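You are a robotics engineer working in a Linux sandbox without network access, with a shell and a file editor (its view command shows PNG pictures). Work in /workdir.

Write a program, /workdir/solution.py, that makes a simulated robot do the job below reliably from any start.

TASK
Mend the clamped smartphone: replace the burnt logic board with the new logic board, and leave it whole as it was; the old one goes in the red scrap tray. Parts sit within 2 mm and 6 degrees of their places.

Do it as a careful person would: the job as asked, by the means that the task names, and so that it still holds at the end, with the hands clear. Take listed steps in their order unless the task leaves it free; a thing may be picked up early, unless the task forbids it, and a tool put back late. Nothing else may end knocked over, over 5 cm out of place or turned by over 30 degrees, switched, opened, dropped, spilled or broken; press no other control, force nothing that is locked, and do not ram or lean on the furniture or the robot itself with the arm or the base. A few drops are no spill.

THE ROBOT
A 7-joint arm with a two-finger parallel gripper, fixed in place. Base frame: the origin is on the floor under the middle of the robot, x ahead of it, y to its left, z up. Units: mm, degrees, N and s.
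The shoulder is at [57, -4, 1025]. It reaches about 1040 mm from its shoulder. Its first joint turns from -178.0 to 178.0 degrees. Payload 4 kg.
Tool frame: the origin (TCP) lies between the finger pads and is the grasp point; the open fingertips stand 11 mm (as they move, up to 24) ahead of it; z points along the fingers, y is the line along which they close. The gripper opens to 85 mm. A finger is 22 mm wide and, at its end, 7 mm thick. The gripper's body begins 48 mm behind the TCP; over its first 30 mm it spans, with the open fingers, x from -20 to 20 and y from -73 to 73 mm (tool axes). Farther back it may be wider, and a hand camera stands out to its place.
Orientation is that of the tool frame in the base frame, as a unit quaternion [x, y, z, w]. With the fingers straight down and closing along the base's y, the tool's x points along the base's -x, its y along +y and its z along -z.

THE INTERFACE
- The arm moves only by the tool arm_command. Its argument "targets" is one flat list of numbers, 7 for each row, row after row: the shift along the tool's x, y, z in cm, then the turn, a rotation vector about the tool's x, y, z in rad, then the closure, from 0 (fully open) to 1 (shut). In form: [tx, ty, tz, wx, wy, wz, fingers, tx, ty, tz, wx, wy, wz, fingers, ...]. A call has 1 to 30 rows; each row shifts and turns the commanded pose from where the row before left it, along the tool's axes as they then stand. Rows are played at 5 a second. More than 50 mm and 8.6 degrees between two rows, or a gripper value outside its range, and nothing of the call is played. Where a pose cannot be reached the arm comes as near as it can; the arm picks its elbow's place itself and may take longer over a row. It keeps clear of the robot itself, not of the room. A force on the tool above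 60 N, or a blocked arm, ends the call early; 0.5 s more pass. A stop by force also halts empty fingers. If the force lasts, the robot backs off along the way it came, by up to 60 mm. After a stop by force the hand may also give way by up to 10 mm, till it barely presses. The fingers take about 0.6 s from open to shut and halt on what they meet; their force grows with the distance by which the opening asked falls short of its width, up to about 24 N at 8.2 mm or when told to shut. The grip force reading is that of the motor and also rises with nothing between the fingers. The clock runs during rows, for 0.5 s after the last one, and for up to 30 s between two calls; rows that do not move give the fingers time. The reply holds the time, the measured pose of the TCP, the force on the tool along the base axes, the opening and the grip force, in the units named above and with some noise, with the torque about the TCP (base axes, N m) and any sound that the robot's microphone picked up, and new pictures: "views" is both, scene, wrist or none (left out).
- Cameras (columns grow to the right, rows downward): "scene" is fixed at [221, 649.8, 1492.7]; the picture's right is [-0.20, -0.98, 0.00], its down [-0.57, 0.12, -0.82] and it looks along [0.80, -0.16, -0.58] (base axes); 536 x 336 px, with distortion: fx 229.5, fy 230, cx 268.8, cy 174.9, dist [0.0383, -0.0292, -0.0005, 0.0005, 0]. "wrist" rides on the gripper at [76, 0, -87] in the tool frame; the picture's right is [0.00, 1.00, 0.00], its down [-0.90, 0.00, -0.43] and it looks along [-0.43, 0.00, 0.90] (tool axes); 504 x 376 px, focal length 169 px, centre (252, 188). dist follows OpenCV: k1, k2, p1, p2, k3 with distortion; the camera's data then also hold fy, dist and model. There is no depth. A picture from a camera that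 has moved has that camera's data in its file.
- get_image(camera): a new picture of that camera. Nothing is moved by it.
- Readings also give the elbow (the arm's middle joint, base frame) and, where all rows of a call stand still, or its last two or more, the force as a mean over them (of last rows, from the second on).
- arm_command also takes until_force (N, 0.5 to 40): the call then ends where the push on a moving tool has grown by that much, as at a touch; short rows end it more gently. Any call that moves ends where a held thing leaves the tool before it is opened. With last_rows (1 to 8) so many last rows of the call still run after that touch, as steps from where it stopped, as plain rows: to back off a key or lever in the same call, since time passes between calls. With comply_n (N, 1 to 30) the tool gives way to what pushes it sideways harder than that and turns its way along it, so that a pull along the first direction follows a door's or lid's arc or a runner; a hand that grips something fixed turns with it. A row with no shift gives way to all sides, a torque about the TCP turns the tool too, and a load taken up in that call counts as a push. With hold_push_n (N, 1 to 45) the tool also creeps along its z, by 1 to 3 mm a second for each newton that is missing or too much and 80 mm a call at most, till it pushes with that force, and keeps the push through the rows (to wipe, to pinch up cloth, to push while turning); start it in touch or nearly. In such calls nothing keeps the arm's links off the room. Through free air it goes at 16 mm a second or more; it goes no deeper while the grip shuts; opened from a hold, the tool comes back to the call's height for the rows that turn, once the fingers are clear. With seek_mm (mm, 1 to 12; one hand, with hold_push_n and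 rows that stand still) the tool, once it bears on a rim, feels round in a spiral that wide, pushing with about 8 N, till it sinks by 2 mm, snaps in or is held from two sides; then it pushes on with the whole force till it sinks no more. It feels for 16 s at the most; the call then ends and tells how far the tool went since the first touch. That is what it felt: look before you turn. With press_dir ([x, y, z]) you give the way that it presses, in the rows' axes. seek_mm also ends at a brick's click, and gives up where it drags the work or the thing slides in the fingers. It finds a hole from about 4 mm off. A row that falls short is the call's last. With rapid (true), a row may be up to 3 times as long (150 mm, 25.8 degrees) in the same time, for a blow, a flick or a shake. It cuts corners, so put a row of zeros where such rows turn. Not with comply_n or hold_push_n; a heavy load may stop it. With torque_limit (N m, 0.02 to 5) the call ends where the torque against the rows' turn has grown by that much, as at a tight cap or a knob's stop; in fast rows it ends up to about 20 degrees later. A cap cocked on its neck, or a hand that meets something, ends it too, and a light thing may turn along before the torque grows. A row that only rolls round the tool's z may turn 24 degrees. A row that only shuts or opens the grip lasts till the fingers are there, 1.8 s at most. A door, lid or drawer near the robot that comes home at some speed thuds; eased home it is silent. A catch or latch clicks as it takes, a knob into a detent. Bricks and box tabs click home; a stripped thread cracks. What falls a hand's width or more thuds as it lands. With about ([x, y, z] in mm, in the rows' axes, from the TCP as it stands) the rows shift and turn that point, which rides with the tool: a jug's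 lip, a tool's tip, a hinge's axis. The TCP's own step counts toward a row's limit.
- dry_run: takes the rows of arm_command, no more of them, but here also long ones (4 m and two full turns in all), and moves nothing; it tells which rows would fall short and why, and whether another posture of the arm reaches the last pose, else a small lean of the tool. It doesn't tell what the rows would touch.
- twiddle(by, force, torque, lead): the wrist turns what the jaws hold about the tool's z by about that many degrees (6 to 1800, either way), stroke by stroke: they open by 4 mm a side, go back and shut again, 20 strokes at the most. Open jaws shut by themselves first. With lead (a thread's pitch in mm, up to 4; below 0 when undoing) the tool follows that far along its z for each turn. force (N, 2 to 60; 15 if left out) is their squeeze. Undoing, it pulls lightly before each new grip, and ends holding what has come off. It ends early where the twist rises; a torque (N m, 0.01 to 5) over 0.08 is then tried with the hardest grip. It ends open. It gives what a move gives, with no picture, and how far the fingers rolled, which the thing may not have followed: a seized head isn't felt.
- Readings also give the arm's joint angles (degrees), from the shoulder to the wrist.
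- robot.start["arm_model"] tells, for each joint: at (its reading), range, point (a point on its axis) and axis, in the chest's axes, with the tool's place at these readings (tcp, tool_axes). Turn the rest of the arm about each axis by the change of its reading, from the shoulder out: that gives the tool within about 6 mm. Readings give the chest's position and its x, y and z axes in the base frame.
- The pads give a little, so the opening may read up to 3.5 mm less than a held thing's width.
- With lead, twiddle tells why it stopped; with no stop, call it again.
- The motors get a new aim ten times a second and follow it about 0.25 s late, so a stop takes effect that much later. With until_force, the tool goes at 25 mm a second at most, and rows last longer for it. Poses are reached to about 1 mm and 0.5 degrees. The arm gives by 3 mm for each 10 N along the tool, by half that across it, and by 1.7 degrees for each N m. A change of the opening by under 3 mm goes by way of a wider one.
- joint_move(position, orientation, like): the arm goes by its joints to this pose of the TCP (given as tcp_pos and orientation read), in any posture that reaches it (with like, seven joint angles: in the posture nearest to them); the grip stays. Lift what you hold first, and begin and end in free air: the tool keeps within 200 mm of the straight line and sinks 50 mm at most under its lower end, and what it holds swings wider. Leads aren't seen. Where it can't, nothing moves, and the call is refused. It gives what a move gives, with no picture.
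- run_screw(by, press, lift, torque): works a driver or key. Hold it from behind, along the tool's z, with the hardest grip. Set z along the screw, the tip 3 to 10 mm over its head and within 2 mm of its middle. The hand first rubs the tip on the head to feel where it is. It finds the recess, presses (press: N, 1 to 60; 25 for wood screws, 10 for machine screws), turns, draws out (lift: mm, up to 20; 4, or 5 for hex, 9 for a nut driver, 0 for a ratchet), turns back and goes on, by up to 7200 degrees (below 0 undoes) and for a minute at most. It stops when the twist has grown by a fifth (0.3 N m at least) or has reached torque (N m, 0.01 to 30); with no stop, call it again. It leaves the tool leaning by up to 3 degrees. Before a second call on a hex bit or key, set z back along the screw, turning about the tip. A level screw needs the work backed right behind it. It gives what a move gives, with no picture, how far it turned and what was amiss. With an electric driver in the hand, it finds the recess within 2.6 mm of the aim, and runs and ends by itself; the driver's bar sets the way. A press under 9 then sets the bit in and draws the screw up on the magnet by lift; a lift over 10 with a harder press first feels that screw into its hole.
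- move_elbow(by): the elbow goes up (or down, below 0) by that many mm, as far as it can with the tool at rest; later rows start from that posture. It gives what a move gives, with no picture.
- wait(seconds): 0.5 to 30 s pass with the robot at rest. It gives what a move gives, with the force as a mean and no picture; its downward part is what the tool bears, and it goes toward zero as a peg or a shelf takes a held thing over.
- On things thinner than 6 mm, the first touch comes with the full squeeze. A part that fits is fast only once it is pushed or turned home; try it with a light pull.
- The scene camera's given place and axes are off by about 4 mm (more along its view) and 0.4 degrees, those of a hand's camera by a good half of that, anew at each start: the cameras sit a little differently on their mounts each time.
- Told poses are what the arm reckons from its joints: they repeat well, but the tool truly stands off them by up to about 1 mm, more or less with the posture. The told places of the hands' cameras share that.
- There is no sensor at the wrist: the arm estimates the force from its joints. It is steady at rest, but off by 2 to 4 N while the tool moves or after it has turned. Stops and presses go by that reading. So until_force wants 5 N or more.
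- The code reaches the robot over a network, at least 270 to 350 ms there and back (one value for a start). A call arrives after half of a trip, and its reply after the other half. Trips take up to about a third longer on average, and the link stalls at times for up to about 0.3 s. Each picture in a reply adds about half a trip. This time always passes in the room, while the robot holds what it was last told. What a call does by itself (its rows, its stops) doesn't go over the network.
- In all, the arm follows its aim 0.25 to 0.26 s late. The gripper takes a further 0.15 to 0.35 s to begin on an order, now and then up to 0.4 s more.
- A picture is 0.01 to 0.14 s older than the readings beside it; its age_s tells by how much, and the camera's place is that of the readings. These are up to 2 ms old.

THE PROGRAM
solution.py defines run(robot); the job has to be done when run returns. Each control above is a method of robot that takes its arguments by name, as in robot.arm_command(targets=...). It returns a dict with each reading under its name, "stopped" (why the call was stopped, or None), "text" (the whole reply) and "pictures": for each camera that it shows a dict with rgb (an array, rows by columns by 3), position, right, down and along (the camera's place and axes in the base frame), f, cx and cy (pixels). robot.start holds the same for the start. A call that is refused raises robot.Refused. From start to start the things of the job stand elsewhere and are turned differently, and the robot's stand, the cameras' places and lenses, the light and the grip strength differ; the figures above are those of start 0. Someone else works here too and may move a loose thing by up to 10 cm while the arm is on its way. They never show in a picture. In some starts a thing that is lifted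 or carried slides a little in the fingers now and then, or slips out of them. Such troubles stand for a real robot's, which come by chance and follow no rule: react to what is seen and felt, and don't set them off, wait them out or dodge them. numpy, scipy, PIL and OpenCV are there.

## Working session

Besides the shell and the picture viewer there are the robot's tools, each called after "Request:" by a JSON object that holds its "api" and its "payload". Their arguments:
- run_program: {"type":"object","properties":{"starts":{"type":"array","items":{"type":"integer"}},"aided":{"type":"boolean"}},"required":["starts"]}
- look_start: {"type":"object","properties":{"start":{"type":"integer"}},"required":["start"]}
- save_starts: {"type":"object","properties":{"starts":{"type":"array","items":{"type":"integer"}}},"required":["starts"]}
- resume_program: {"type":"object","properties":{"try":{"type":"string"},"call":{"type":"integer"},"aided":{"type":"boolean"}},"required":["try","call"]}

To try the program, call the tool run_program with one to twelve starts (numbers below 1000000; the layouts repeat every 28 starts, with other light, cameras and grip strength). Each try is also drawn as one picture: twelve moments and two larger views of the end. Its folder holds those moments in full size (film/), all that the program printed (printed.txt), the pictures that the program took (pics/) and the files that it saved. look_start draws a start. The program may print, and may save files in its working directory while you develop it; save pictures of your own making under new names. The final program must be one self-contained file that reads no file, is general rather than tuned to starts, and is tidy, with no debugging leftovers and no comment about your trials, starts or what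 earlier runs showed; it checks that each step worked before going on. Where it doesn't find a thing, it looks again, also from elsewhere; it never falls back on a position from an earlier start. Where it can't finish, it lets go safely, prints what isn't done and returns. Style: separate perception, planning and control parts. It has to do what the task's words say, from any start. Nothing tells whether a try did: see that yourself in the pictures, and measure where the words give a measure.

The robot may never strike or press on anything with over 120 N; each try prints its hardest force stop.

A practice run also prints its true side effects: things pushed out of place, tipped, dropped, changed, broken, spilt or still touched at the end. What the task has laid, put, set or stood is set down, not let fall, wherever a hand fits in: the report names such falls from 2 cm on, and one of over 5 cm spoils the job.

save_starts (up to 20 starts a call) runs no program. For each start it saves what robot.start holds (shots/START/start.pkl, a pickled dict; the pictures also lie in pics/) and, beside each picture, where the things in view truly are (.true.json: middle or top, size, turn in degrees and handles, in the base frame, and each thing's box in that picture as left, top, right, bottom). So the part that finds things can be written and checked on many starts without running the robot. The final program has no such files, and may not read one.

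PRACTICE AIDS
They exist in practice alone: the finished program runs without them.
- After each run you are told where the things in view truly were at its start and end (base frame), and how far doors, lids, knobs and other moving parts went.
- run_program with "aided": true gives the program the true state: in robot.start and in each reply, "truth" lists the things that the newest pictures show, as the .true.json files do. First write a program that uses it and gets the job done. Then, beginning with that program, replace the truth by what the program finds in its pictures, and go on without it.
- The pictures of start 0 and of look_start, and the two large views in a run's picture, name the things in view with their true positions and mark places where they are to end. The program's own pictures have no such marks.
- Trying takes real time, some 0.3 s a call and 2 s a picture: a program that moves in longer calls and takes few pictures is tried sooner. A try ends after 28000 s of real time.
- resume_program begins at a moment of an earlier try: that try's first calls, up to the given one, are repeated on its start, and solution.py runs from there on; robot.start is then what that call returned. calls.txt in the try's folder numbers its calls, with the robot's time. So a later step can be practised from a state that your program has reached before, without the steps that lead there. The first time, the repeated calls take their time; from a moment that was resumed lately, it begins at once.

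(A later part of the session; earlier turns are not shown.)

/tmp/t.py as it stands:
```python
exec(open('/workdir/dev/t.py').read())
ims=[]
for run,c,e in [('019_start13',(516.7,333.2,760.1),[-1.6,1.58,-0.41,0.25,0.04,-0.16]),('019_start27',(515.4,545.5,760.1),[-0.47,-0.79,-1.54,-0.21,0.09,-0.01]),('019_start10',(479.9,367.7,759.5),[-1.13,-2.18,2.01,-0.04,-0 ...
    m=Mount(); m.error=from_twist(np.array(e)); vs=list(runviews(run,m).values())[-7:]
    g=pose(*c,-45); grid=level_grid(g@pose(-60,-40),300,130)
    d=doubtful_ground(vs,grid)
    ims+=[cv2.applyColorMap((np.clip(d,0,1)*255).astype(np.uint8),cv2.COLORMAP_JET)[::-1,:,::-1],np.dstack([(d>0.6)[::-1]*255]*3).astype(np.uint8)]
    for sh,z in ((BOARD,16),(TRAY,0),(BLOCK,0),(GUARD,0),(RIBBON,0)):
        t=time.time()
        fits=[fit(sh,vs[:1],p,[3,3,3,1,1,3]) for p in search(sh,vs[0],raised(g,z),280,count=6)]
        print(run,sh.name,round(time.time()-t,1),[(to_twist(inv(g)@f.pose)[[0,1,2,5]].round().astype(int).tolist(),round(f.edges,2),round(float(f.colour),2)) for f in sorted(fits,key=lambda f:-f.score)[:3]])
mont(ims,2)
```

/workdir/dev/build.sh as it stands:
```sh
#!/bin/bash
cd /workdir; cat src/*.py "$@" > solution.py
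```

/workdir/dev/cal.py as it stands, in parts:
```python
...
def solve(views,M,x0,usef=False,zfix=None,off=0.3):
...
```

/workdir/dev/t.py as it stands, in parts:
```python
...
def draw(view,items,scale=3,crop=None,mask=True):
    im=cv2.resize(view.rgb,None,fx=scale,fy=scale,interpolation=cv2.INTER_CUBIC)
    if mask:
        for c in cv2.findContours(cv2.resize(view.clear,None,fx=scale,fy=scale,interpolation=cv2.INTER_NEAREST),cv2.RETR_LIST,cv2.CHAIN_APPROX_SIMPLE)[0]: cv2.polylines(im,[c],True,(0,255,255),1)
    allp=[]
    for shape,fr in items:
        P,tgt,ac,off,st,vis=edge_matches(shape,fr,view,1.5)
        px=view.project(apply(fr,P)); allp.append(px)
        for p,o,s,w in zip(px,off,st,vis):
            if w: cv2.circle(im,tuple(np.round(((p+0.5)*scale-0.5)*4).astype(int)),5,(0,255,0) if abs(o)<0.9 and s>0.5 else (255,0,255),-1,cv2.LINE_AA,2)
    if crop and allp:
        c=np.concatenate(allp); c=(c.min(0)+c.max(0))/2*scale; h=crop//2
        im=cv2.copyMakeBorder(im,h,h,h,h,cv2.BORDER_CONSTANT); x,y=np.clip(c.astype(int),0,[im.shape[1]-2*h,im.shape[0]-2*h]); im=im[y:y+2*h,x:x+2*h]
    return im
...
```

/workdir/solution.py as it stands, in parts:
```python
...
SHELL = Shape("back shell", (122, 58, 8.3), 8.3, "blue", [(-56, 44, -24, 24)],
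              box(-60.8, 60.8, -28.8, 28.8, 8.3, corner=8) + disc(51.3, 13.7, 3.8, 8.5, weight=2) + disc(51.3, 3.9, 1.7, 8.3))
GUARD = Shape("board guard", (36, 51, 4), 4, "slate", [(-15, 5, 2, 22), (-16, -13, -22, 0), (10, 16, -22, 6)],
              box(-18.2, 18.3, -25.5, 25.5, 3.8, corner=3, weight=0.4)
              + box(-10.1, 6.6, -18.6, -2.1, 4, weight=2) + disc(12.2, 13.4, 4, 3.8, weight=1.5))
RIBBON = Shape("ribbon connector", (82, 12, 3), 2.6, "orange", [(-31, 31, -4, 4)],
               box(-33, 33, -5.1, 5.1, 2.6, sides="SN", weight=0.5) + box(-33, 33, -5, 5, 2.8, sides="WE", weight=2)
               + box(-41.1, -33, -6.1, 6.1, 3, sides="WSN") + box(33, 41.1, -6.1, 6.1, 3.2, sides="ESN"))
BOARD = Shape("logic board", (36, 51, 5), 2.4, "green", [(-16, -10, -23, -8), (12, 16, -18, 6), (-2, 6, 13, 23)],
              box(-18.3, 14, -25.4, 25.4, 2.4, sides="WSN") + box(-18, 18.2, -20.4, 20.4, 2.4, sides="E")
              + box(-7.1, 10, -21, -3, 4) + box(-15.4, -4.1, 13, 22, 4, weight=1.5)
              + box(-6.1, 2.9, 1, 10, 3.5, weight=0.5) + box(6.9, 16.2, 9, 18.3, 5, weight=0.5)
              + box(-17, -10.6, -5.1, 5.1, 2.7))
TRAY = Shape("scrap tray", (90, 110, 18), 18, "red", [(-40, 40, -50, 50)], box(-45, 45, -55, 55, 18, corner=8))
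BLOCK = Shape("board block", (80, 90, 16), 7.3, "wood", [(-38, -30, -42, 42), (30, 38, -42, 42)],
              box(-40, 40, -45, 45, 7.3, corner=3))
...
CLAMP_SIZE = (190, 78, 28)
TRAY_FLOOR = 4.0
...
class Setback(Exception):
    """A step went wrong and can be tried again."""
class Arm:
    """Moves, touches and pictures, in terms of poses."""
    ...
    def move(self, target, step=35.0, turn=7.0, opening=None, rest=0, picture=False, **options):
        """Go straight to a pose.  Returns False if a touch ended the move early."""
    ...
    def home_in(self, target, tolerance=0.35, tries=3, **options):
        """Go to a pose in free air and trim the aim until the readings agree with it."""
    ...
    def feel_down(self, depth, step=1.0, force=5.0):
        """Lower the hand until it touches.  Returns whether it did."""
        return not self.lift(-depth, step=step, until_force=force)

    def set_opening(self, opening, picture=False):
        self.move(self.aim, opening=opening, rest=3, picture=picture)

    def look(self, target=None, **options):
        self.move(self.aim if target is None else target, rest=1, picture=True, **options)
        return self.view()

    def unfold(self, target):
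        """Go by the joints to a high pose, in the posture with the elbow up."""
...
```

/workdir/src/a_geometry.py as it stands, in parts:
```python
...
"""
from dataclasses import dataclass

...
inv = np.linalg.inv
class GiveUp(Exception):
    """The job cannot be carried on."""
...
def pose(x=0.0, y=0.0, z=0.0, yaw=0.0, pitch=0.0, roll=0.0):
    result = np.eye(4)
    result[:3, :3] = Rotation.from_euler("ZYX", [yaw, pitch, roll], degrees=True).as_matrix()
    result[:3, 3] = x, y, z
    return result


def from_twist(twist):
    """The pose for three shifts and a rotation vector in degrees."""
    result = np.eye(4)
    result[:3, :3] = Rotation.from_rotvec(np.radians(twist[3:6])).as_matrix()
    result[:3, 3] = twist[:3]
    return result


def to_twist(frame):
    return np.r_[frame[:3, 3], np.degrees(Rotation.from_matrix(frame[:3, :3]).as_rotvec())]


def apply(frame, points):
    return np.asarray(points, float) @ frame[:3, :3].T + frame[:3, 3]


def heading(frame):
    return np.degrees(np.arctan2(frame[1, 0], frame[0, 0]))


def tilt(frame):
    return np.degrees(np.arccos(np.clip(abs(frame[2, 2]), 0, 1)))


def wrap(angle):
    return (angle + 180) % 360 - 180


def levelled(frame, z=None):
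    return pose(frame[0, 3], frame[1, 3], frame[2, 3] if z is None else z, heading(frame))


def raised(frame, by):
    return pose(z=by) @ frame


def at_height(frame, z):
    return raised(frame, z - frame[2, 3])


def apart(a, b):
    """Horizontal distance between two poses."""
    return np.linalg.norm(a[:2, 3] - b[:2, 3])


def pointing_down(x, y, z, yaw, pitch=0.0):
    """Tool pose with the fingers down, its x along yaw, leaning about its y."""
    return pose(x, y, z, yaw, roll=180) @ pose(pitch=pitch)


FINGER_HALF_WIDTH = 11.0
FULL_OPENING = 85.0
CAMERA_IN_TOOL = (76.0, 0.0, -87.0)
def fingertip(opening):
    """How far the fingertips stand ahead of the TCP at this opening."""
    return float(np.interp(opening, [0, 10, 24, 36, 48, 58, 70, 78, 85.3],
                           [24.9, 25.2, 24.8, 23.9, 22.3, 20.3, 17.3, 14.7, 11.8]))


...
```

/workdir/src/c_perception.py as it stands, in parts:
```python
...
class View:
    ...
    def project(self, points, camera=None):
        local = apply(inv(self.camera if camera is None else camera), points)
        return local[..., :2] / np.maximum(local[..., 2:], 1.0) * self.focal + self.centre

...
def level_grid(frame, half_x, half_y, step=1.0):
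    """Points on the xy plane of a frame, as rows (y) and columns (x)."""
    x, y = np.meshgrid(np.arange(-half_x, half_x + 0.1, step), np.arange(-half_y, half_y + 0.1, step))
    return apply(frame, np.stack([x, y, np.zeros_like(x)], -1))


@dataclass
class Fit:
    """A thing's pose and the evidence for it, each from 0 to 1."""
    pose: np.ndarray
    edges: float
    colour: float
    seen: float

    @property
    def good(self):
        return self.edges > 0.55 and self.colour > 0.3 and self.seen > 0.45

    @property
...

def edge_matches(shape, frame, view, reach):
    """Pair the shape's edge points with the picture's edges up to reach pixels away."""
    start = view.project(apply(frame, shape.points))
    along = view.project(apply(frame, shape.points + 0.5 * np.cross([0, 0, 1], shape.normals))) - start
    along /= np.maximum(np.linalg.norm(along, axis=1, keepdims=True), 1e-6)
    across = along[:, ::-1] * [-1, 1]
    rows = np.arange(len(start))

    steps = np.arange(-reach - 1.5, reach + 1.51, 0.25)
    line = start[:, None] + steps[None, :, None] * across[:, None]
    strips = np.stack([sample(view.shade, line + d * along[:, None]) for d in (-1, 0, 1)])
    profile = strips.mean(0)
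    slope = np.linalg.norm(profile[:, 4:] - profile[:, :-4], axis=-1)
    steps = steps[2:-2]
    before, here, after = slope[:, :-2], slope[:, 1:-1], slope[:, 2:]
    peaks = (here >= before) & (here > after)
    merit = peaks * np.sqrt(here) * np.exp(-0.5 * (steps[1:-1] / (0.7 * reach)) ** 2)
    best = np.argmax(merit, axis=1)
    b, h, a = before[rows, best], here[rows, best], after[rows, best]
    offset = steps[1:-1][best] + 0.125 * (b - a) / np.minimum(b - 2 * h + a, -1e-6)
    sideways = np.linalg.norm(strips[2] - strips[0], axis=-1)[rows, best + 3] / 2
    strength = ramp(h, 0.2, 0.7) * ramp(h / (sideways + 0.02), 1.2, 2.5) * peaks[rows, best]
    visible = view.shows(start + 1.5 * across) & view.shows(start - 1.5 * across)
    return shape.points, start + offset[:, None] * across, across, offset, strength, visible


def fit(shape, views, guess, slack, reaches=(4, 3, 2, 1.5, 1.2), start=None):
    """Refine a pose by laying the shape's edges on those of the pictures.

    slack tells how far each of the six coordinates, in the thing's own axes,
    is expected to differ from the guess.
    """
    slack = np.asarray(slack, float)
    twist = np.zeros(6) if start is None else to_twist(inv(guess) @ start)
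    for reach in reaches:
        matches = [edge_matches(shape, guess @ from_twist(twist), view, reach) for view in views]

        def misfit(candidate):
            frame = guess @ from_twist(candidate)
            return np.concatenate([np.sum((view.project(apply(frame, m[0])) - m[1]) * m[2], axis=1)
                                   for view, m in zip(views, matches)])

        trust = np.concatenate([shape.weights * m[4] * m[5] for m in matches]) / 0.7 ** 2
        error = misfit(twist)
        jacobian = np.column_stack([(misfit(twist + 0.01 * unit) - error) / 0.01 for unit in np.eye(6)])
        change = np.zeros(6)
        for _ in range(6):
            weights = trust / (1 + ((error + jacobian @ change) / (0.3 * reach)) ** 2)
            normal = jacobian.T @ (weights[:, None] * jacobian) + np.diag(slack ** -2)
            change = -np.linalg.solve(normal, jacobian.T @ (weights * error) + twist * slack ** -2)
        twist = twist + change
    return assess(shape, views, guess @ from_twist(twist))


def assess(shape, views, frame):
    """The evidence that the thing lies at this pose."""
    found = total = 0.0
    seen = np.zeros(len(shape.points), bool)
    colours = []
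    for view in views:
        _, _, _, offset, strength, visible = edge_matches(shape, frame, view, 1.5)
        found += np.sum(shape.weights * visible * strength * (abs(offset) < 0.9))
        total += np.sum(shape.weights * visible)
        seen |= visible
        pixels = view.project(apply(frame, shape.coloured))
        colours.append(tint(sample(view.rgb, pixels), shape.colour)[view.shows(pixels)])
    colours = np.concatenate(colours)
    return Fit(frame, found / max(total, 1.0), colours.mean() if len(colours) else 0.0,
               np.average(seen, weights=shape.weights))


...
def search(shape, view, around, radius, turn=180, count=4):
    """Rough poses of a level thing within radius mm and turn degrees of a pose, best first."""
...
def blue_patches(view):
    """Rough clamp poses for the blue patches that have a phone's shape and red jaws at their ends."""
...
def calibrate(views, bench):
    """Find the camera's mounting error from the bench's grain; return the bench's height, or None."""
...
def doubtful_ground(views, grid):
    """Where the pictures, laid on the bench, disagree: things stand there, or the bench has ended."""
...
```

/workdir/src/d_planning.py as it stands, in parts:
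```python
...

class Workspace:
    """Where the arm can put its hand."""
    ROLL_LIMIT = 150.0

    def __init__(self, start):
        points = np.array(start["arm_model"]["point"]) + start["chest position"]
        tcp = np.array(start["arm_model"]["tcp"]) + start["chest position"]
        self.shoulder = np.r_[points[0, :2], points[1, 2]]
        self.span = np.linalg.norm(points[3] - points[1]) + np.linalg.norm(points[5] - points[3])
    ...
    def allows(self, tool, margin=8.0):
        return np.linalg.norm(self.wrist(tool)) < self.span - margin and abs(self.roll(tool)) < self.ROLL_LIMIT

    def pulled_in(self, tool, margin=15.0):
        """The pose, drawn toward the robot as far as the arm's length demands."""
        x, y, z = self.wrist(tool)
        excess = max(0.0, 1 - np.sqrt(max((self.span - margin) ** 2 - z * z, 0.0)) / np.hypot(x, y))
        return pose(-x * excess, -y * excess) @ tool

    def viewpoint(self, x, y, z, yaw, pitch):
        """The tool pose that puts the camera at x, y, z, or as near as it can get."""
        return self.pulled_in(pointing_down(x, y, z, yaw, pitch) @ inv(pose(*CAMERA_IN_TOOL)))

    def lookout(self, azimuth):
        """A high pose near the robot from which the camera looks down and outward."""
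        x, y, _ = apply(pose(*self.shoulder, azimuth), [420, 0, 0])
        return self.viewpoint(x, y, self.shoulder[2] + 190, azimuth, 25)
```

View /tmp/m1.png

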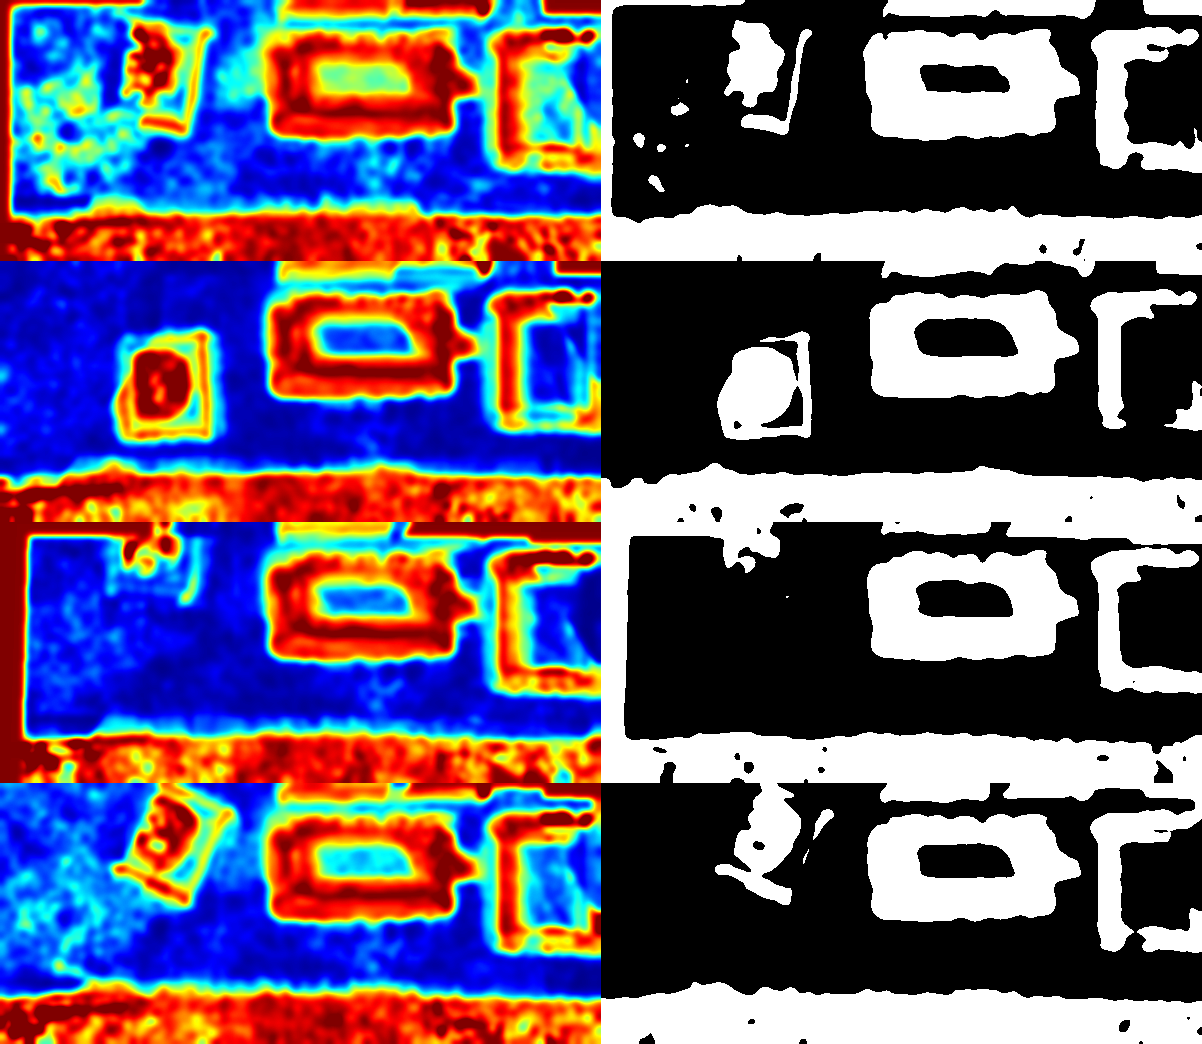

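```bash
cd /workdir; python - <<'EOF'
s=open('src/c_perception.py').read()
s=s.replace('''        return self.edges > 0.55 and self.colour > 0.3 and self.seen > 0.45
''','''        return self.seen > 0.4 and (self.edges > 0.75 or (self.edges > 0.62 and self.colour > 0.3))
''')
a=s.index('def fit('); b=s.index('def assess')
s=s[:a]+'''def fit(shape, views, guess, slack, reaches=(4, 3, 2, 1.5, 1.2), pivot=0.0, start=(0, 0, 0, 0, 0, 0)):
    """Refine a pose by laying the shape's edges on those of the pictures.

    slack tells by how much the thing may be off the guess: three shifts along
    its own axes, and three turns about the point at x = pivot.
    """
    slack, twist = np.asarray(slack, float), np.asarray(start, float)
    before, after = guess @ pose(pivot), pose(-pivot)
    for reach in reaches:
        matches = [edge_matches(shape, before @ from_twist(twist) @ after, view, reach) for view in views]

        def misfit(candidate):
            points = apply(before @ from_twist(candidate) @ after, shape.points)
            return np.concatenate([np.sum((view.project(points) - m.pixels) * m.across, axis=1)
                                   for view, m in zip(views, matches)])

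        trust = np.concatenate([shape.weights * m.strength * m.visible for m in matches]) / 0.7 ** 2
        error = misfit(twist)
        jacobian = np.column_stack([(misfit(twist + 0.01 * unit) - error) / 0.01 for unit in np.eye(6)])
        change = np.zeros(6)
        for _ in range(6):
            weights = trust / (1 + ((error + jacobian @ change) / (0.3 * reach)) ** 2)
            normal = jacobian.T @ (weights[:, None] * jacobian) + np.diag(slack ** -2)
            change = -np.linalg.solve(normal, jacobian.T @ (weights * error) + twist * slack ** -2)
        twist = twist + change
    return assess(shape, views, before @ from_twist(twist) @ after)


def best_of(fits):
    """The fit with the most evidence, or None if none is good."""
    return max((f for f in fits if f.good), key=lambda f: f.score, default=None)


'''+s[b:]
s=s.replace('''        _, _, _, offset, strength, visible = edge_matches(shape, frame, view, 1.5)
        found += np.sum(shape.weights * visible * strength * (abs(offset) < 0.9))
        total += np.sum(shape.weights * visible)
        seen |= visible
''','''        m = edge_matches(shape, frame, view, 1.5)
        found += np.sum(shape.weights * m.visible * m.strength * (abs(m.offset) < 0.9))
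        total += np.sum(shape.weights * m.visible)
        seen |= m.visible
''')
s=s.replace('''    return shape.points, start + offset[:, None] * across, across, offset, strength, visible
''','''    return Matches(start + offset[:, None] * across, across, offset, strength, visible)
''')
s=s.replace('''def edge_matches(''','''@dataclass
class Matches:
    """For each edge point of a shape, the nearest clear edge in a picture."""
    pixels: np.ndarray
    across: np.ndarray
    offset: np.ndarray
    strength: np.ndarray
    visible: np.ndarray


def edge_matches(''')
s=s.replace('''@dataclass
class Fit:''','''# How far a thing may be off its expected pose: x, y, z in mm and three turns in degrees.
LYING = (3, 3, 0.01, 0.01, 0.01, 3)
LYING_AT_ANY_HEIGHT = (4, 4, 6, 0.01, 0.01, 4)
ANYHOW = (4, 4, 6, 6, 6, 4)
HELD = (2, 1, 0.3, 0.3, 0.5, 1.5)
SLID = (5, 1, 3, 2, 10, 5)


@dataclass
class Fit:''')
open('src/c_perception.py','w').write(s)
s=open('dev/t.py').read()
s=s.replace('P,tgt,ac,off,st,vis=edge_matches(shape,fr,view,1.5)','m=edge_matches(shape,fr,view,1.5); P,off,st,vis=shape.points,m.offset,m.strength,m.visible')
open('dev/t.py','w').write(s)

s=open('src/d_planning.py').read()
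a=s.index('@dataclass\nclass Grip'); b=s.index('class Workspace')
s=s[:a]+'''@dataclass(frozen=True)
class Grip:
    """A way to hold a part.

    The pads meet the part at its x, and the lowest point of the closed
    fingertips stands at its z.  yaw turns the hand from its usual way, in
    which the camera is over the part's -x end.  pitch leans the hand about the
    line on which the fingers close, so that only their corners reach down.
    """
    x: float
    z: float
    pitch: float
    width: float
    opening: float
    squeeze: float = 0.0
    yaw: float = 0.0

    def tool(self, part):
        side = np.sign(self.pitch)
        corner = pose(-FINGER_HALF_WIDTH * side, 0, fingertip(self.width))
        return part @ pose(self.x, yaw=self.yaw) @ pointing_down(3 * side, 0, self.z, 180, self.pitch) @ inv(corner)


@dataclass(eq=False)
class Part:
    """A part of the phone, and what is known of it."""
    name: str
    shape: Shape
    grip: Grip
    home: tuple
    snaps: bool = True
    place: np.ndarray = None
    seat: np.ndarray = None
    held_by: Grip = None
    in_hand: np.ndarray = None

    def grips(self):
        """The grip that fits into the phone first, then others that serve to fetch the part."""
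        yield self.grip
        length, width = self.shape.size[:2]
        x = self.grip.x if self.shape is RIBBON else 0.0
        for pitch in (12, -12, 22, -22, 32, 42):
            for yaw in (0, 180):
                yield replace(self.grip, x=x, z=0.0, pitch=pitch, yaw=yaw, opening=width + 8)
            if length < 70:
                for yaw in (-90, 90):
                    yield Grip(0.0, -1.0, pitch, length + 0.3, length + 10, yaw=yaw)


def phone_parts():
    """The parts, with the x and z of their seats in the clamp's frame."""
    board_grip = Grip(x=-5, z=-0.4, pitch=-15, width=50.8, opening=55.5, squeeze=42)
    return (Part("back shell", SHELL, Grip(x=0, z=1.5, pitch=0, width=58, opening=68), (0, 19.6)),
            Part("board guard", GUARD, Grip(x=-1, z=1.6, pitch=0, width=50.8, opening=60), (39, 22)),
            Part("ribbon connector", RIBBON, Grip(x=36.5, z=-0.2, pitch=-12, width=11.9, opening=16, squeeze=8), (-11, 22)),
            Part("burnt logic board", BOARD, board_grip, (39, 19.5), snaps=False),
            Part("new logic board", BOARD, board_grip, (39, 19.5), snaps=False))


'''+s[b:]
s+='''class BenchPlan:
    """The bench around the clamp, as a map with one cell to the mm."""
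    HALF = (380, 200)

    def __init__(self, clamp, views):
        self.clamp = clamp
        self.doubtful = (doubtful_ground(views, level_grid(clamp, *self.HALF)) > 0.58).astype(np.uint8)

    def paint(self, layer, frame, size):
        corners = np.array([[-1, -1, 0], [1, -1, 0], [1, 1, 0], [-1, 1, 0]]) * size / 2
        cells = apply(inv(self.clamp) @ levelled(frame), corners)[:, :2] + self.HALF
        cv2.fillConvexPoly(layer, np.round(cells).astype(np.int32), 1)

    def rule_out(self, frame, size):
        self.paint(self.doubtful, frame, size)

    def free_spot(self, part, things, workspace):
        """The nearest bare spot where the part can lie, with room for the fingers."""
        taken = np.zeros_like(self.doubtful)
        for frame, size in things:
            self.paint(taken, frame, size)
        length, width = part.shape.size[:2]
        blocked = cv2.dilate(self.doubtful | taken, np.ones((width + 19, length + 19)), borderValue=1)
        blocked |= cv2.dilate(taken, np.ones((int(part.grip.opening) + 29, length + 39)))
        rows, columns = np.nonzero(blocked[::4, ::4] == 0)
        spots = 4.0 * np.c_[columns, rows] - self.HALF
        for x, y in spots[np.argsort(np.hypot(spots[:, 0] - part.home[0], spots[:, 1]))]:
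            spot = self.clamp @ pose(x, y)
            if all(workspace.allows(raised(grip.tool(spot), 45), 20) for grip in (part.grip, part.held_by)):
                return spot
        raise GiveUp(f"there is no free spot on the bench for the {part.name}")


'''
open('src/d_planning.py','w').write(s)
s=open('src/a_geometry.py').read()
s=s.replace('import dataclass','import dataclass, replace')
open('src/a_geometry.py','w').write(s)
EOF
cat > src/f_job.py <<'EOF'
# =============================================================================
# Control: the job
# =============================================================================

class Job:
    CARRY_HEIGHT = 36.0
    # Camera places in the clamp's frame, with the hand's yaw and pitch.
    SURVEY = [(0, -110, 250, 90, 25), (-140, -100, 190, 90, 25), (70, -110, 180, 90, 25), (-20, -10, 170, 90, 0),
              (-30, -60, 190, 180, 25), (-190, -20, 160, 180, 0), (-110, -40, 150, 180, -10), (-70, 0, 160, 180, 0)]
    # The same about the last known place of a thing that is looked for.
    LOOKOUTS = [(0, -90, 200, 90, 25), (50, -10, 170, 90, 0), (-110, 0, 170, 180, 0), (-90, -130, 260, 90, 25),
                (60, -170, 260, 90, 25)]

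    def __init__(self, robot):
        self.space = Workspace(robot.start)
        self.arm = Arm(robot, self.space)
        self.parts = self.shell, self.guard, self.ribbon, self.burnt, self.new = phone_parts()
        self.clamp = self.plan = self.tray = self.block = self.held = None
        self.steps = ([(f"take the {p.name} off", p, self.park) for p in (self.shell, self.guard, self.ribbon)]
                      + [("put the burnt logic board in the scrap tray", self.burnt, self.scrap)]
                      + [(f"fit the {p.name}", p, self.install) for p in (self.new, self.ribbon, self.guard, self.shell)])

    @property
    def bench(self):
        return self.clamp[2, 3]

    def home(self, part):
        return self.clamp @ pose(part.home[0], 0, part.home[1])

    def work(self):
        self.survey(self.find_phone())
        while self.steps:
            text, part, deliver = self.steps[0]
            self.transfer(part, deliver)
            self.steps.pop(0)
            print("done:", text)

    # ---- Getting to know the bench ------------------------------------------

    def find_phone(self):
        """Look around from high up until two pictures agree on where the clamp is."""
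        arm, space = self.arm, self.space

        def candidates(view):
            return [f for f in blue_patches(view) if np.linalg.norm(f[:2, 3] - space.shoulder[:2]) < space.span + 60]

        seen = candidates(arm.view())
        azimuth = space.azimuth(seen[0] if seen else arm.tool)
        arm.move(space.pulled_in(at_height(arm.aim, max(arm.aim[2, 3], space.shoulder[2] + 100))))
        arm.unfold(space.lookout(azimuth))
        for turn in (0, 15, -15, 35, 55, -35, -55, 75, 95, -75, -95):
            found = candidates(arm.look(space.lookout(np.clip(azimuth + turn, -150, 150))))
            for frame in found:
                if any(np.linalg.norm(frame[:3, 3] - other[:3, 3]) < 40 for other in seen):
                    return frame if wrap(heading(frame) - space.azimuth(frame)) < 0 else frame @ pose(yaw=180)
            seen += found
        raise GiveUp("the phone was not found")

    def look_from(self, frame, x, y, z, yaw, pitch):
        """A picture from a camera place given in a level frame on the bench."""
        return self.arm.look(self.space.viewpoint(*apply(frame, [x, y, z]), heading(frame) + yaw, pitch))

    def survey(self, rough):
        """Calibrate the camera, and find the clamp, the tray, the new board and bare bench."""
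        first = self.look_from(rough, *self.SURVEY[0])
        shell = best_of(fit(SHELL, [first], guess, (5, 5, 15, 0.01, 0.01, 3), reaches=(7, 5, 3, 2, 1.5))
                        for z in (5, 20, 35) for guess in search(SHELL, first, raised(rough, z), 45, count=2))
        if shell is None:
            raise GiveUp("the phone's shell was not recognised")
        lift = self.shell.home[1]
        rough = pose(*shell.pose[:3, 3] - [0, 0, lift], heading(rough))
        views = [first] + [self.look_from(rough, *place) for place in self.SURVEY[1:]]
        bench = calibrate(views, rough)
        if bench is None:
            raise GiveUp("the camera could not be calibrated")
        shell = best_of(fit(SHELL, views, levelled(shell.pose, bench + lift) @ pose(yaw=yaw), LYING, reaches=(7, 5, 3, 2, 1.5))
                        for yaw in (0, 180))
        if shell is None:
            raise GiveUp("the phone's shell was not recognised")
        self.clamp = raised(shell.pose, -lift)
        self.plan = BenchPlan(self.clamp, views)
        for part in self.parts[:4]:
            part.place = self.home(part)

        self.tray = self.spot_in(views, TRAY, 0, 90)
        self.new.place = self.spot_in(views, BOARD, BLOCK.size[2], 180)
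        self.block = self.spot_in(views, BLOCK, 0, 90, self.new.place, 60, needed=False)
        self.touch_phone()

    def spot_in(self, views, shape, height, turn, around=None, radius=280, needed=True):
        """Find a thing in the survey's pictures, or else in new ones."""
        around = levelled(self.clamp if around is None else around, self.bench + height)
        slack = LYING_AT_ANY_HEIGHT if height else LYING
        for view in views[:4]:
            fits = [fit(shape, [view], guess, slack) for guess in search(shape, view, around, radius, turn)]
            found = best_of(fit(shape, views, f.pose, slack) for f in fits if f.good and f.colour > 0.15)
            if found:
                return found.pose
        return self.look_for(shape, around, radius) if needed else None

    def touch_phone(self):
        """Feel the top of the shell, to learn the phone's height as the hand reckons it."""
        arm = self.arm
        top = self.bench + self.shell.home[1] + SHELL.size[2]
        above = pointing_down(*apply(self.clamp, [20, 0, 0])[:2], top + fingertip(10) + 6, heading(self.clamp) + 180)
        arm.move(raised(above, 20), opening=10, rest=2)
        arm.move(above, step=8)
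        if not arm.feel_down(14) or abs(arm.lowest - top) > 2.5:
            raise GiveUp("the phone is not at the height at which it was seen")
        self.clamp = raised(self.clamp, arm.lowest - top)
        for part in self.parts[:4]:
            part.place = self.home(part)
        arm.lift(25)

    def look_for(self, shape, around, radius=130, turn=180, avoid=()):
        """Search for a thing about its last known place, from one viewpoint after another."""
        self.rise(70)
        if self.held is None:
            self.arm.asked_opening = FULL_OPENING
        frame = pose(*around[:2, 3], self.bench, self.space.azimuth(around) - 90)
        heights = (0,) if shape is TRAY else (0, 12, 24)
        views, fits = [], []
        for place in self.LOOKOUTS:
            views.append(self.look_from(frame, *place))
            found = best_of(fit(shape, views[-3:], f.pose, ANYHOW, reaches=(8, 6, 4, 3, 2, 1.5)) for f in fits)
            if found:
                return found.pose
            guesses = [g for z in heights for g in search(shape, views[-1], levelled(around, self.bench + z), radius, turn, 3)]
            fits += [fit(shape, views[-1:], g, ANYHOW) for g in guesses if all(apart(g, other) > 25 for other in avoid)]
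            fits = sorted((f for f in fits if f.edges > 0.5), key=lambda f: -f.score)[:4]
        raise GiveUp(f"the {shape.name} was not found")

    # ---- Picking up ---------------------------------------------------------

    def transfer(self, part, deliver):
        """Pick a part up and deliver it, beginning anew after each setback."""
        for _ in range(10):
            try:
                self.pick(part)
                if part.held_by is not part.grip and deliver == self.install:
                    self.park(part)
                else:
                    return deliver(part)
            except Setback as setback:
                print(f"{part.name}: {setback}")
                self.recover(part)
        raise GiveUp(f"the {part.name} could not be handled")

    def recover(self, part):
        """Get the hand empty and clear after a setback."""
        arm = self.arm
        if self.held and self.holds(part):
            self.rise(self.CARRY_HEIGHT)
            try:
                return self.park(part)
            except Setback as setback:
                print(f"{part.name}: {setback}")
                return self.recover(part)
        if self.held:
            part.place = levelled(arm.tool @ part.in_hand, self.bench)
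            self.held = None
        self.rise(55)

    def rise(self, height):
        """Lift the hand until the fingertips are at least this high over the bench."""
        missing = self.bench + height - self.arm.lowest
        if missing > 2:
            self.arm.move(self.space.pulled_in(raised(self.arm.aim, missing), 5), step=15)

    def holds(self, part):
        return abs(self.arm.opening - part.held_by.width) < 2.5

    def in_seat(self, part):
        offset = to_twist(inv(self.home(part)) @ part.place)
        return np.all(abs(offset) < [2.5, 2.5, 1.5, 3, 3, 4])

    def settled(self, part, frame):
        """A seen pose, made level and put on the surface that it nearly lies on."""
        if tilt(frame) > 3.5:
            return frame
        levels = self.bench + np.array([0, TRAY_FLOOR, BLOCK.face, BLOCK.size[2], part.home[1]])
        nearest = levels[np.argmin(abs(levels - frame[2, 3]))]
        return levelled(frame, nearest if abs(nearest - frame[2, 3]) < 1.5 else None)

    def choose_grip(self, part):
        for grip in part.grips():
            if self.space.allows(raised(grip.tool(part.place), 25), 6 if self.in_seat(part) else 15):
                return grip
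        raise GiveUp(f"the {part.name} is out of reach")

    def sight(self, part):
        """Hover over a part and see where it lies just now.  Returns the grip to use."""
        arm, confirmed = self.arm, False
        for _ in range(4):
            grip = self.choose_grip(part)
            hover = self.space.pulled_in(raised(grip.tool(part.place), 20), 5)
            if apart(hover, arm.aim) > 30:
                self.rise(45)
                arm.move(self.space.pulled_in(raised(hover, max(0, self.bench + 25 - part.place[2, 3])), 5), opening=grip.opening)
            seen = fit(part.shape, [arm.look(hover, opening=grip.opening)], part.place, LYING)
            if seen.good and apart(seen.pose, part.place) < 3.5:
                part.place = seen.pose
                return grip
            if confirmed:
                return grip
            twin = [self.burnt.place] if part is self.new else [self.new.place] if part is self.burnt else []
            found = self.settled(part, self.look_for(part.shape, part.place, turn=100, avoid=twin))
            confirmed = apart(found, part.place) < 2.5 and abs(found[2, 3] - part.place[2, 3]) < 1.5
            part.place = found
        raise Setback("it does not stay where it was seen")

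    def pick(self, part):
        arm = self.arm
        grip = self.sight(part)
        seated = self.in_seat(part)
        target = grip.tool(part.place)
        tips_advance = fingertip(grip.width) - fingertip(grip.opening)
        clearance = part.shape.size[2] - grip.z - tips_advance + 1.5
        arm.home_in(raised(target, max(clearance, 2.0)), step=8)

        on_bench = abs(part.place[2, 3] - self.bench) < 1.5 and tilt(part.place) < 1
        if on_bench or (seated and grip.z < 0):
            floor = part.place[2, 3] + min(grip.z, 0)
            if not arm.feel_down(arm.lowest - floor + 7):
                raise Setback("the fingers felt no ground beside it")
            if arm.lowest - floor > 2.0:
                raise Setback("the fingers landed on something")
            if on_bench:
                part.place = at_height(part.place, arm.lowest)
            arm.lift(tips_advance + max(grip.z, 0.1))
        elif arm.feel_down(arm.aim[2, 3] - target[2, 3]):
            if arm.tool[2, 3] - target[2, 3] > part.shape.face - grip.z - 1.0:
                raise Setback("the fingers landed on something")
            arm.lift(tips_advance)
        else:
            arm.home_in(target, tries=2)

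        part.held_by = grip
        arm.set_opening(grip.squeeze, picture=True)
        if not self.holds(part):
            opening = arm.opening
            arm.set_opening(grip.opening)
            raise Setback(f"the fingers closed to {opening:.1f} mm")
        gripped = fit(part.shape, [arm.view()], part.place, LYING)
        if gripped.good:
            part.place = gripped.pose
        if seated and part.seat is None:
            part.seat = part.place
        part.in_hand = inv(arm.tool) @ part.place
        self.held = part
        if not arm.lift(9, step=1.5, until_force=14):
            self.let_go(part)
            raise Setback("it does not come free")
        self.carry(part, arm.tool @ part.in_hand)

    # ---- Carrying and putting down ------------------------------------------

    def tool_for(self, part, frame):
        """The tool pose that holds the part at this pose, or as nearly level as the hand may lean."""
        tool = frame @ inv(part.in_hand)
        pitch = np.degrees(np.arcsin(np.clip(tool[2, 0], -1, 1)))
        excess = pitch - np.clip(pitch, -28, 45)
        pivot = tool @ pose(0, 0, fingertip(part.held_by.width))
        return pivot @ pose(pitch=-excess) @ inv(pivot) @ tool

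    def carry(self, part, frame):
        """Carry the held part, level and low, to a place over this pose; then look at how it is held."""
        target = self.tool_for(part, levelled(frame, max(self.bench + self.CARRY_HEIGHT, frame[2, 3])))
        self.arm.move(self.space.pulled_in(target, 4), step=20, turn=6, rest=1, picture=True)
        self.check_hold(part)

    def check_hold(self, part):
        """Update the part's pose in the hand from the newest picture."""
        arm = self.arm
        if not self.holds(part):
            raise Setback("it is no longer between the fingers")
        view, guess, pivot = arm.view(), arm.tool @ part.in_hand, part.held_by.x
        steady = fit(part.shape, [view], guess, HELD, pivot=pivot)
        free = [fit(part.shape, [view], guess, SLID, pivot=pivot)]
        if not steady.good and not free[0].good:
            free += [fit(part.shape, [view], guess, SLID, pivot=pivot, start=(x, 0, 0, 0, pitch, 0))
                     for x in (0, -4, 4, -8, 8) for pitch in (0, -8, 8, -16, 16, -28, 28)]
        slid = best_of(free)
        if slid and slid.edges > steady.edges + 0.06:
            part.in_hand = inv(arm.tool) @ slid.pose
        elif steady.good:
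            part.in_hand = inv(arm.tool) @ steady.pose

    def underside(self, part):
        """Height of the lowest point of the held part and the fingertips."""
        length, width = part.shape.size[:2]
        corners = [[x * length / 2, y * width / 2, 0] for x in (-1, 1) for y in (-1, 1)]
        return min(apply(self.arm.tool @ part.in_hand, corners)[:, 2].min(), self.arm.lowest)

    def lower_onto(self, part, level):
        """Lower the held part until it bears.  Returns how far above the given level that was."""
        arm = self.arm
        if not arm.feel_down(max(1.0, self.underside(part) - level - 5), step=2.5):
            if not arm.feel_down(14):
                raise Setback("nothing bears it there")
        return self.underside(part) - level

    def let_go(self, part):
        """Open the fingers, rise, and see where the part has stayed."""
        arm = self.arm
        part.place = self.settled(part, arm.tool @ part.in_hand)
        self.held = None
        arm.set_opening(part.held_by.opening)
        arm.lift(8, step=3)
        seen = fit(part.shape, [arm.look(self.space.pulled_in(raised(arm.aim, 14), 4), step=8)], part.place, LYING)
        if seen.good:
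            part.place = seen.pose
        return seen

    def things(self, except_for):
        """The footprints of all that is known to stand on the bench."""
        things = [(self.clamp, CLAMP_SIZE), (self.tray, TRAY.size), (self.block, BLOCK.size)]
        things += [(part.place, part.shape.size) for part in self.parts if part is not except_for]
        return [(frame, size) for frame, size in things if frame is not None]

    def park(self, part):
        for _ in range(4):
            spot = self.plan.free_spot(part, self.things(part), self.space)
            self.carry(part, spot)
            if self.lower_onto(part, self.bench) < 3.0:
                self.let_go(part)
                return
            self.plan.rule_out(spot, part.shape.size)
            self.rise(self.CARRY_HEIGHT)
        raise GiveUp(f"the {part.name} could not be set down")

    def spot_in_tray(self, part):
        """A pose for the part on the tray's floor which the hand can reach."""
        for inset in (0, 12):
            for yaw in (0, 180, 20, -20, 45, -45, 70, -70, 90, -90, 110, -110, 135, -135, 160, -160):
                spot = self.tray @ pose(z=TRAY_FLOOR, yaw=yaw)
                spot = pose(*apply(pose(yaw=self.space.azimuth(spot)), [-inset, 0, 0])) @ spot
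                if abs(wrap(heading(spot) - heading(self.clamp))) < 100 and self.space.allows(raised(self.tool_for(part, spot), 30)):
                    return spot
        raise GiveUp("the scrap tray is out of reach")

    def scrap(self, part):
        for _ in range(3):
            spot = self.spot_in_tray(part)
            self.carry(part, spot)
            seen = fit(TRAY, [self.arm.view()], self.tray, LYING)
            if seen.edges > 0.55 and seen.colour > 0.8 and apart(seen.pose, self.tray) < 4:
                if self.lower_onto(part, spot[2, 3]) < 3.0:
                    self.let_go(part)
                    return
            self.tray = levelled(self.look_for(TRAY, self.tray, turn=90), self.bench)
        raise Setback("the tray does not stay where it was seen")

    # ---- Fitting ------------------------------------------------------------

    def install(self, part):
        """Put the held part into its seat, trying small shifts where it does not go in."""
        arm = self.arm
        seat = self.burnt.seat if part is self.new else part.seat
        seat = self.home(part) if seat is None else seat
        height = CLAMP_SIZE[2] + 1.5 - part.home[1] if part is self.shell else 7.0
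        self.carry(part, seat)
        for x, y in ((0, 0), (0, 0), (0.8, 0), (-0.8, 0), (0, 0.8), (0, -0.8), (1.5, 0), (-1.5, 0)):
            above = raised(seat @ pose(x, y), height)
            arm.look(self.tool_for(part, above), step=5)
            self.check_hold(part)
            slide = to_twist(inv(inv(part.grip.tool(np.eye(4)))) @ part.in_hand)
            if abs(slide[0]) > 3.5 or abs(slide[2]) > 2.0 or tilt(part.grip.tool(np.eye(4)) @ part.in_hand) > 6:
                raise Setback("it sits askew in the fingers")
            arm.home_in(self.tool_for(part, above))
            if self.push_home(part, seat, height):
                self.let_go(part)
                if self.in_seat(part):
                    return
                raise Setback("it did not stay in its seat")
        raise Setback("it does not go into its seat")

    def push_home(self, part, seat, height):
        """Lower the part from over its seat and press it in.  Returns whether it went home."""
        arm = self.arm
        arm.sounds.clear()
        arm.feel_down(height + 6)

        def went_home():
            if part.snaps:
                return "snap" in arm.sounds
            return self.underside(part) - seat[2, 3] < 1.5

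        if not went_home():
            arm.lift(-6, step=1, rest=1)
            arm.move(at_height(arm.aim, arm.tool[2, 3]), step=2)
        return went_home()

    # ---- Ending -------------------------------------------------------------

    def withdraw(self):
        """Set down what is still held, and take the hand clear."""
        arm = self.arm
        if self.held and self.holds(self.held):
            try:
                self.rise(self.CARRY_HEIGHT)
                self.park(self.held)
            except (Setback, GiveUp):
                arm.feel_down(45, step=2)
                arm.set_opening(self.held.held_by.opening)
        arm.move(self.space.pulled_in(raised(arm.aim, 110)), step=20)
        arm.set_opening(FULL_OPENING)


def run(robot):
    job = Job(robot)
    try:
        job.work()
    except (GiveUp, Setback, robot.Refused) as reason:
        print("stopped:", reason)
        print("not done:", "; ".join(text for text, _, _ in job.steps))
    try:
        job.withdraw()
    except (Setback, robot.Refused) as reason:
        print("the hand could not be withdrawn:", reason)
EOF
cat > dev/log.py <<'EOF'


# ---- development logging
import pickle as _pk, sys as _sys, time as _time
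np.set_printoptions(suppress=True,precision=1,linewidth=200)
_L=open('log.txt','w'); _S={'n':0,'job':None}; _R=[]
def _log(*a): print(*a,file=_L,flush=True)
def _rel(T):
    j=_S['job']
    return to_twist(T if j is None or j.clamp is None else inv(j.clamp)@T)
def _where():
    f=_sys._getframe(2); out=[]
    while f and len(out)<3:
        if f.f_code.co_name not in ('move','lift','look','<genexpr>','<listcomp>','w','best_of'): out.append(f.f_code.co_name)
        f=f.f_back
    return '<'.join(out[:2])
_take=Arm.take
def _take2(self,reply):
    _take(self,reply); j=_S['job']; C=np.eye(4) if j is None or j.clamp is None else j.clamp
    T=inv(C)@self.tool; tipc=apply(T,[0,0,fingertip(self.opening)])
    heard=[l for l in reply['text'].splitlines() if l.startswith('heard')]
    s=f"#{_S['n']} t{reply['t']} {_where()} tip{tipc[:2]} low{self.lowest-C[2,3]:.1f} y{heading(T):.0f} p{np.degrees(np.arcsin(T[2,0])):.1f} w{self.opening} F{np.round(reply['ft_force']).astype(int)} {(reply['stopped'] or '')[:60]} {heard or ''}"
    if 'pictures' in reply and 'wrist' in reply['pictures']:
        p=reply['pictures']['wrist']; s+=f" PIC off{np.array(p['position'])-apply(self.tool,CAMERA_IN_TOOL)}"
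        _R.append((_S['n'],{k:v for k,v in p.items() if k!='rgb'},self.tool.copy(),self.opening,self.mount.error.copy(),C.copy(),reply.get('truth')))
        _pk.dump(_R,open('views.pkl','wb'))
        for t in reply.get('truth') or []:
            if j and j.held and t['name']==j.held.name: s+=f" TRUE{t['centre']} {t.get('yaw')} {t.get('tilt')}"
    _log(s); _S['n']+=1
Arm.take=_take2
_fit=fit
def fit(shape,views,guess,slack,*a,**k):
    f=_fit(shape,views,guess,slack,*a,**k)
    if f.edges>0.5 or 'start' not in k and slack is not ANYHOW: _log(f"      fit {shape.name[-6:]} {_where()} n{len(views)} {_rel(f.pose)} d{to_twist(inv(guess)@f.pose)} e{f.edges:.2f} c{f.colour:.2f} s{f.seen:.2f}")
    return f
_init=Job.__init__
def _init2(self,robot): _init(self,robot); _S['job']=self
Job.__init__=_init2
_ch=Job.check_hold
def _ch2(self,part):
    _ch(self,part); _log('      in hand vs nominal',to_twist(part.held_by.tool(np.eye(4))@part.in_hand))
Job.check_hold=_ch2
_sv=Job.survey
def _sv2(self,r):
    _sv(self,r); _log('      mount',to_twist(self.arm.mount.error).round(2).tolist(),'clamp',to_twist(self.clamp))
Job.survey=_sv2
_print=print
def print(*a,**k):
    _print(*a,**k)
    if 'file' not in k: _print('***',*a,file=_L,flush=True)
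EOF
dev/build.sh dev/log.py; python -c "import ast;ast.parse(open('/workdir/solution.py').read())"; python -m pyflakes solution.py 2>&1 | head
```

```text
python3.13: No module named pyflakes
```

Request:
{"api": "run_program", "payload": {"starts": [0], "aided": true}}

```text
start 0: the program ran to its end; ended at 222 s after 97 calls; force stops 0; side effects: none; picture: runs/020_start0/film.png
truly, at the start (base frame, mm): new logic board middle [463.0, 555.0, 779.0], turned -60.0 degrees; back shell middle [551.0, 439.0, 784.0], turned -45.0 degrees; red scrap tray top [662.0, 306.0, 764.0], turned -45.0 degrees
truly, at the end (base frame, mm): new logic board middle [463.0, 555.0, 779.0], turned -60.0 degrees; ribbon connector middle [495.0, 399.0, 761.0], turned -45.0 degrees; board guard middle [551.0, 321.0, 762.0], turned -46.0 degrees; burnt logic board middle [689.0, 203.0, 763.0], turned -49.0 degrees; red scrap tray top [662.0, 306.0, 764.0], turned -45.0 degrees; red scrap tray middle [662.0, 306.0, 769.0], turned -45.0 degrees; board change leaflet middle [899.0, 149.0, 893.0], turned -50.0 degrees; ribbed rest middle [634.0, 493.0, 768.0], turned -45.0 degrees; blue repair board middle [900.0, 438.0, 765.0], turned -36.0 degrees; soldering tile middle [926.0, 418.0, 761.0], turned -45.0 degrees; reworked board middle [951.0, 393.0, 764.0], turned -52.0 degrees; soldering iron middle [831.0, 528.0, 785.0], turned 45.0 degrees; iron rest middle [824.0, 520.0, 776.0], turned -45.0 degrees; flat battery middle [1046.0, 333.0, 762.0], turned -21.0 degrees; soldering iron cord middle [664.0, 596.0, 765.0]; small block rest middle [463.0, 555.0, 768.0], turned -60.0 degrees
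truly, parts that move: soldering station dial turns from 0 (shut) to 140 (open) degrees: 0 at the start, 0 to 0 on the way, 0 at the end
done: take the back shell off
done: take the board guard off
done: take the ribbon connector off
burnt logic board: the tray does not stay where it was seen
stopped: there is no free spot on the bench for the burnt logic board
not done: put the burnt logic board in the scrap tray; fit the new logic board; fit the ribbon connector; fit the board guard; fit the back shell
```

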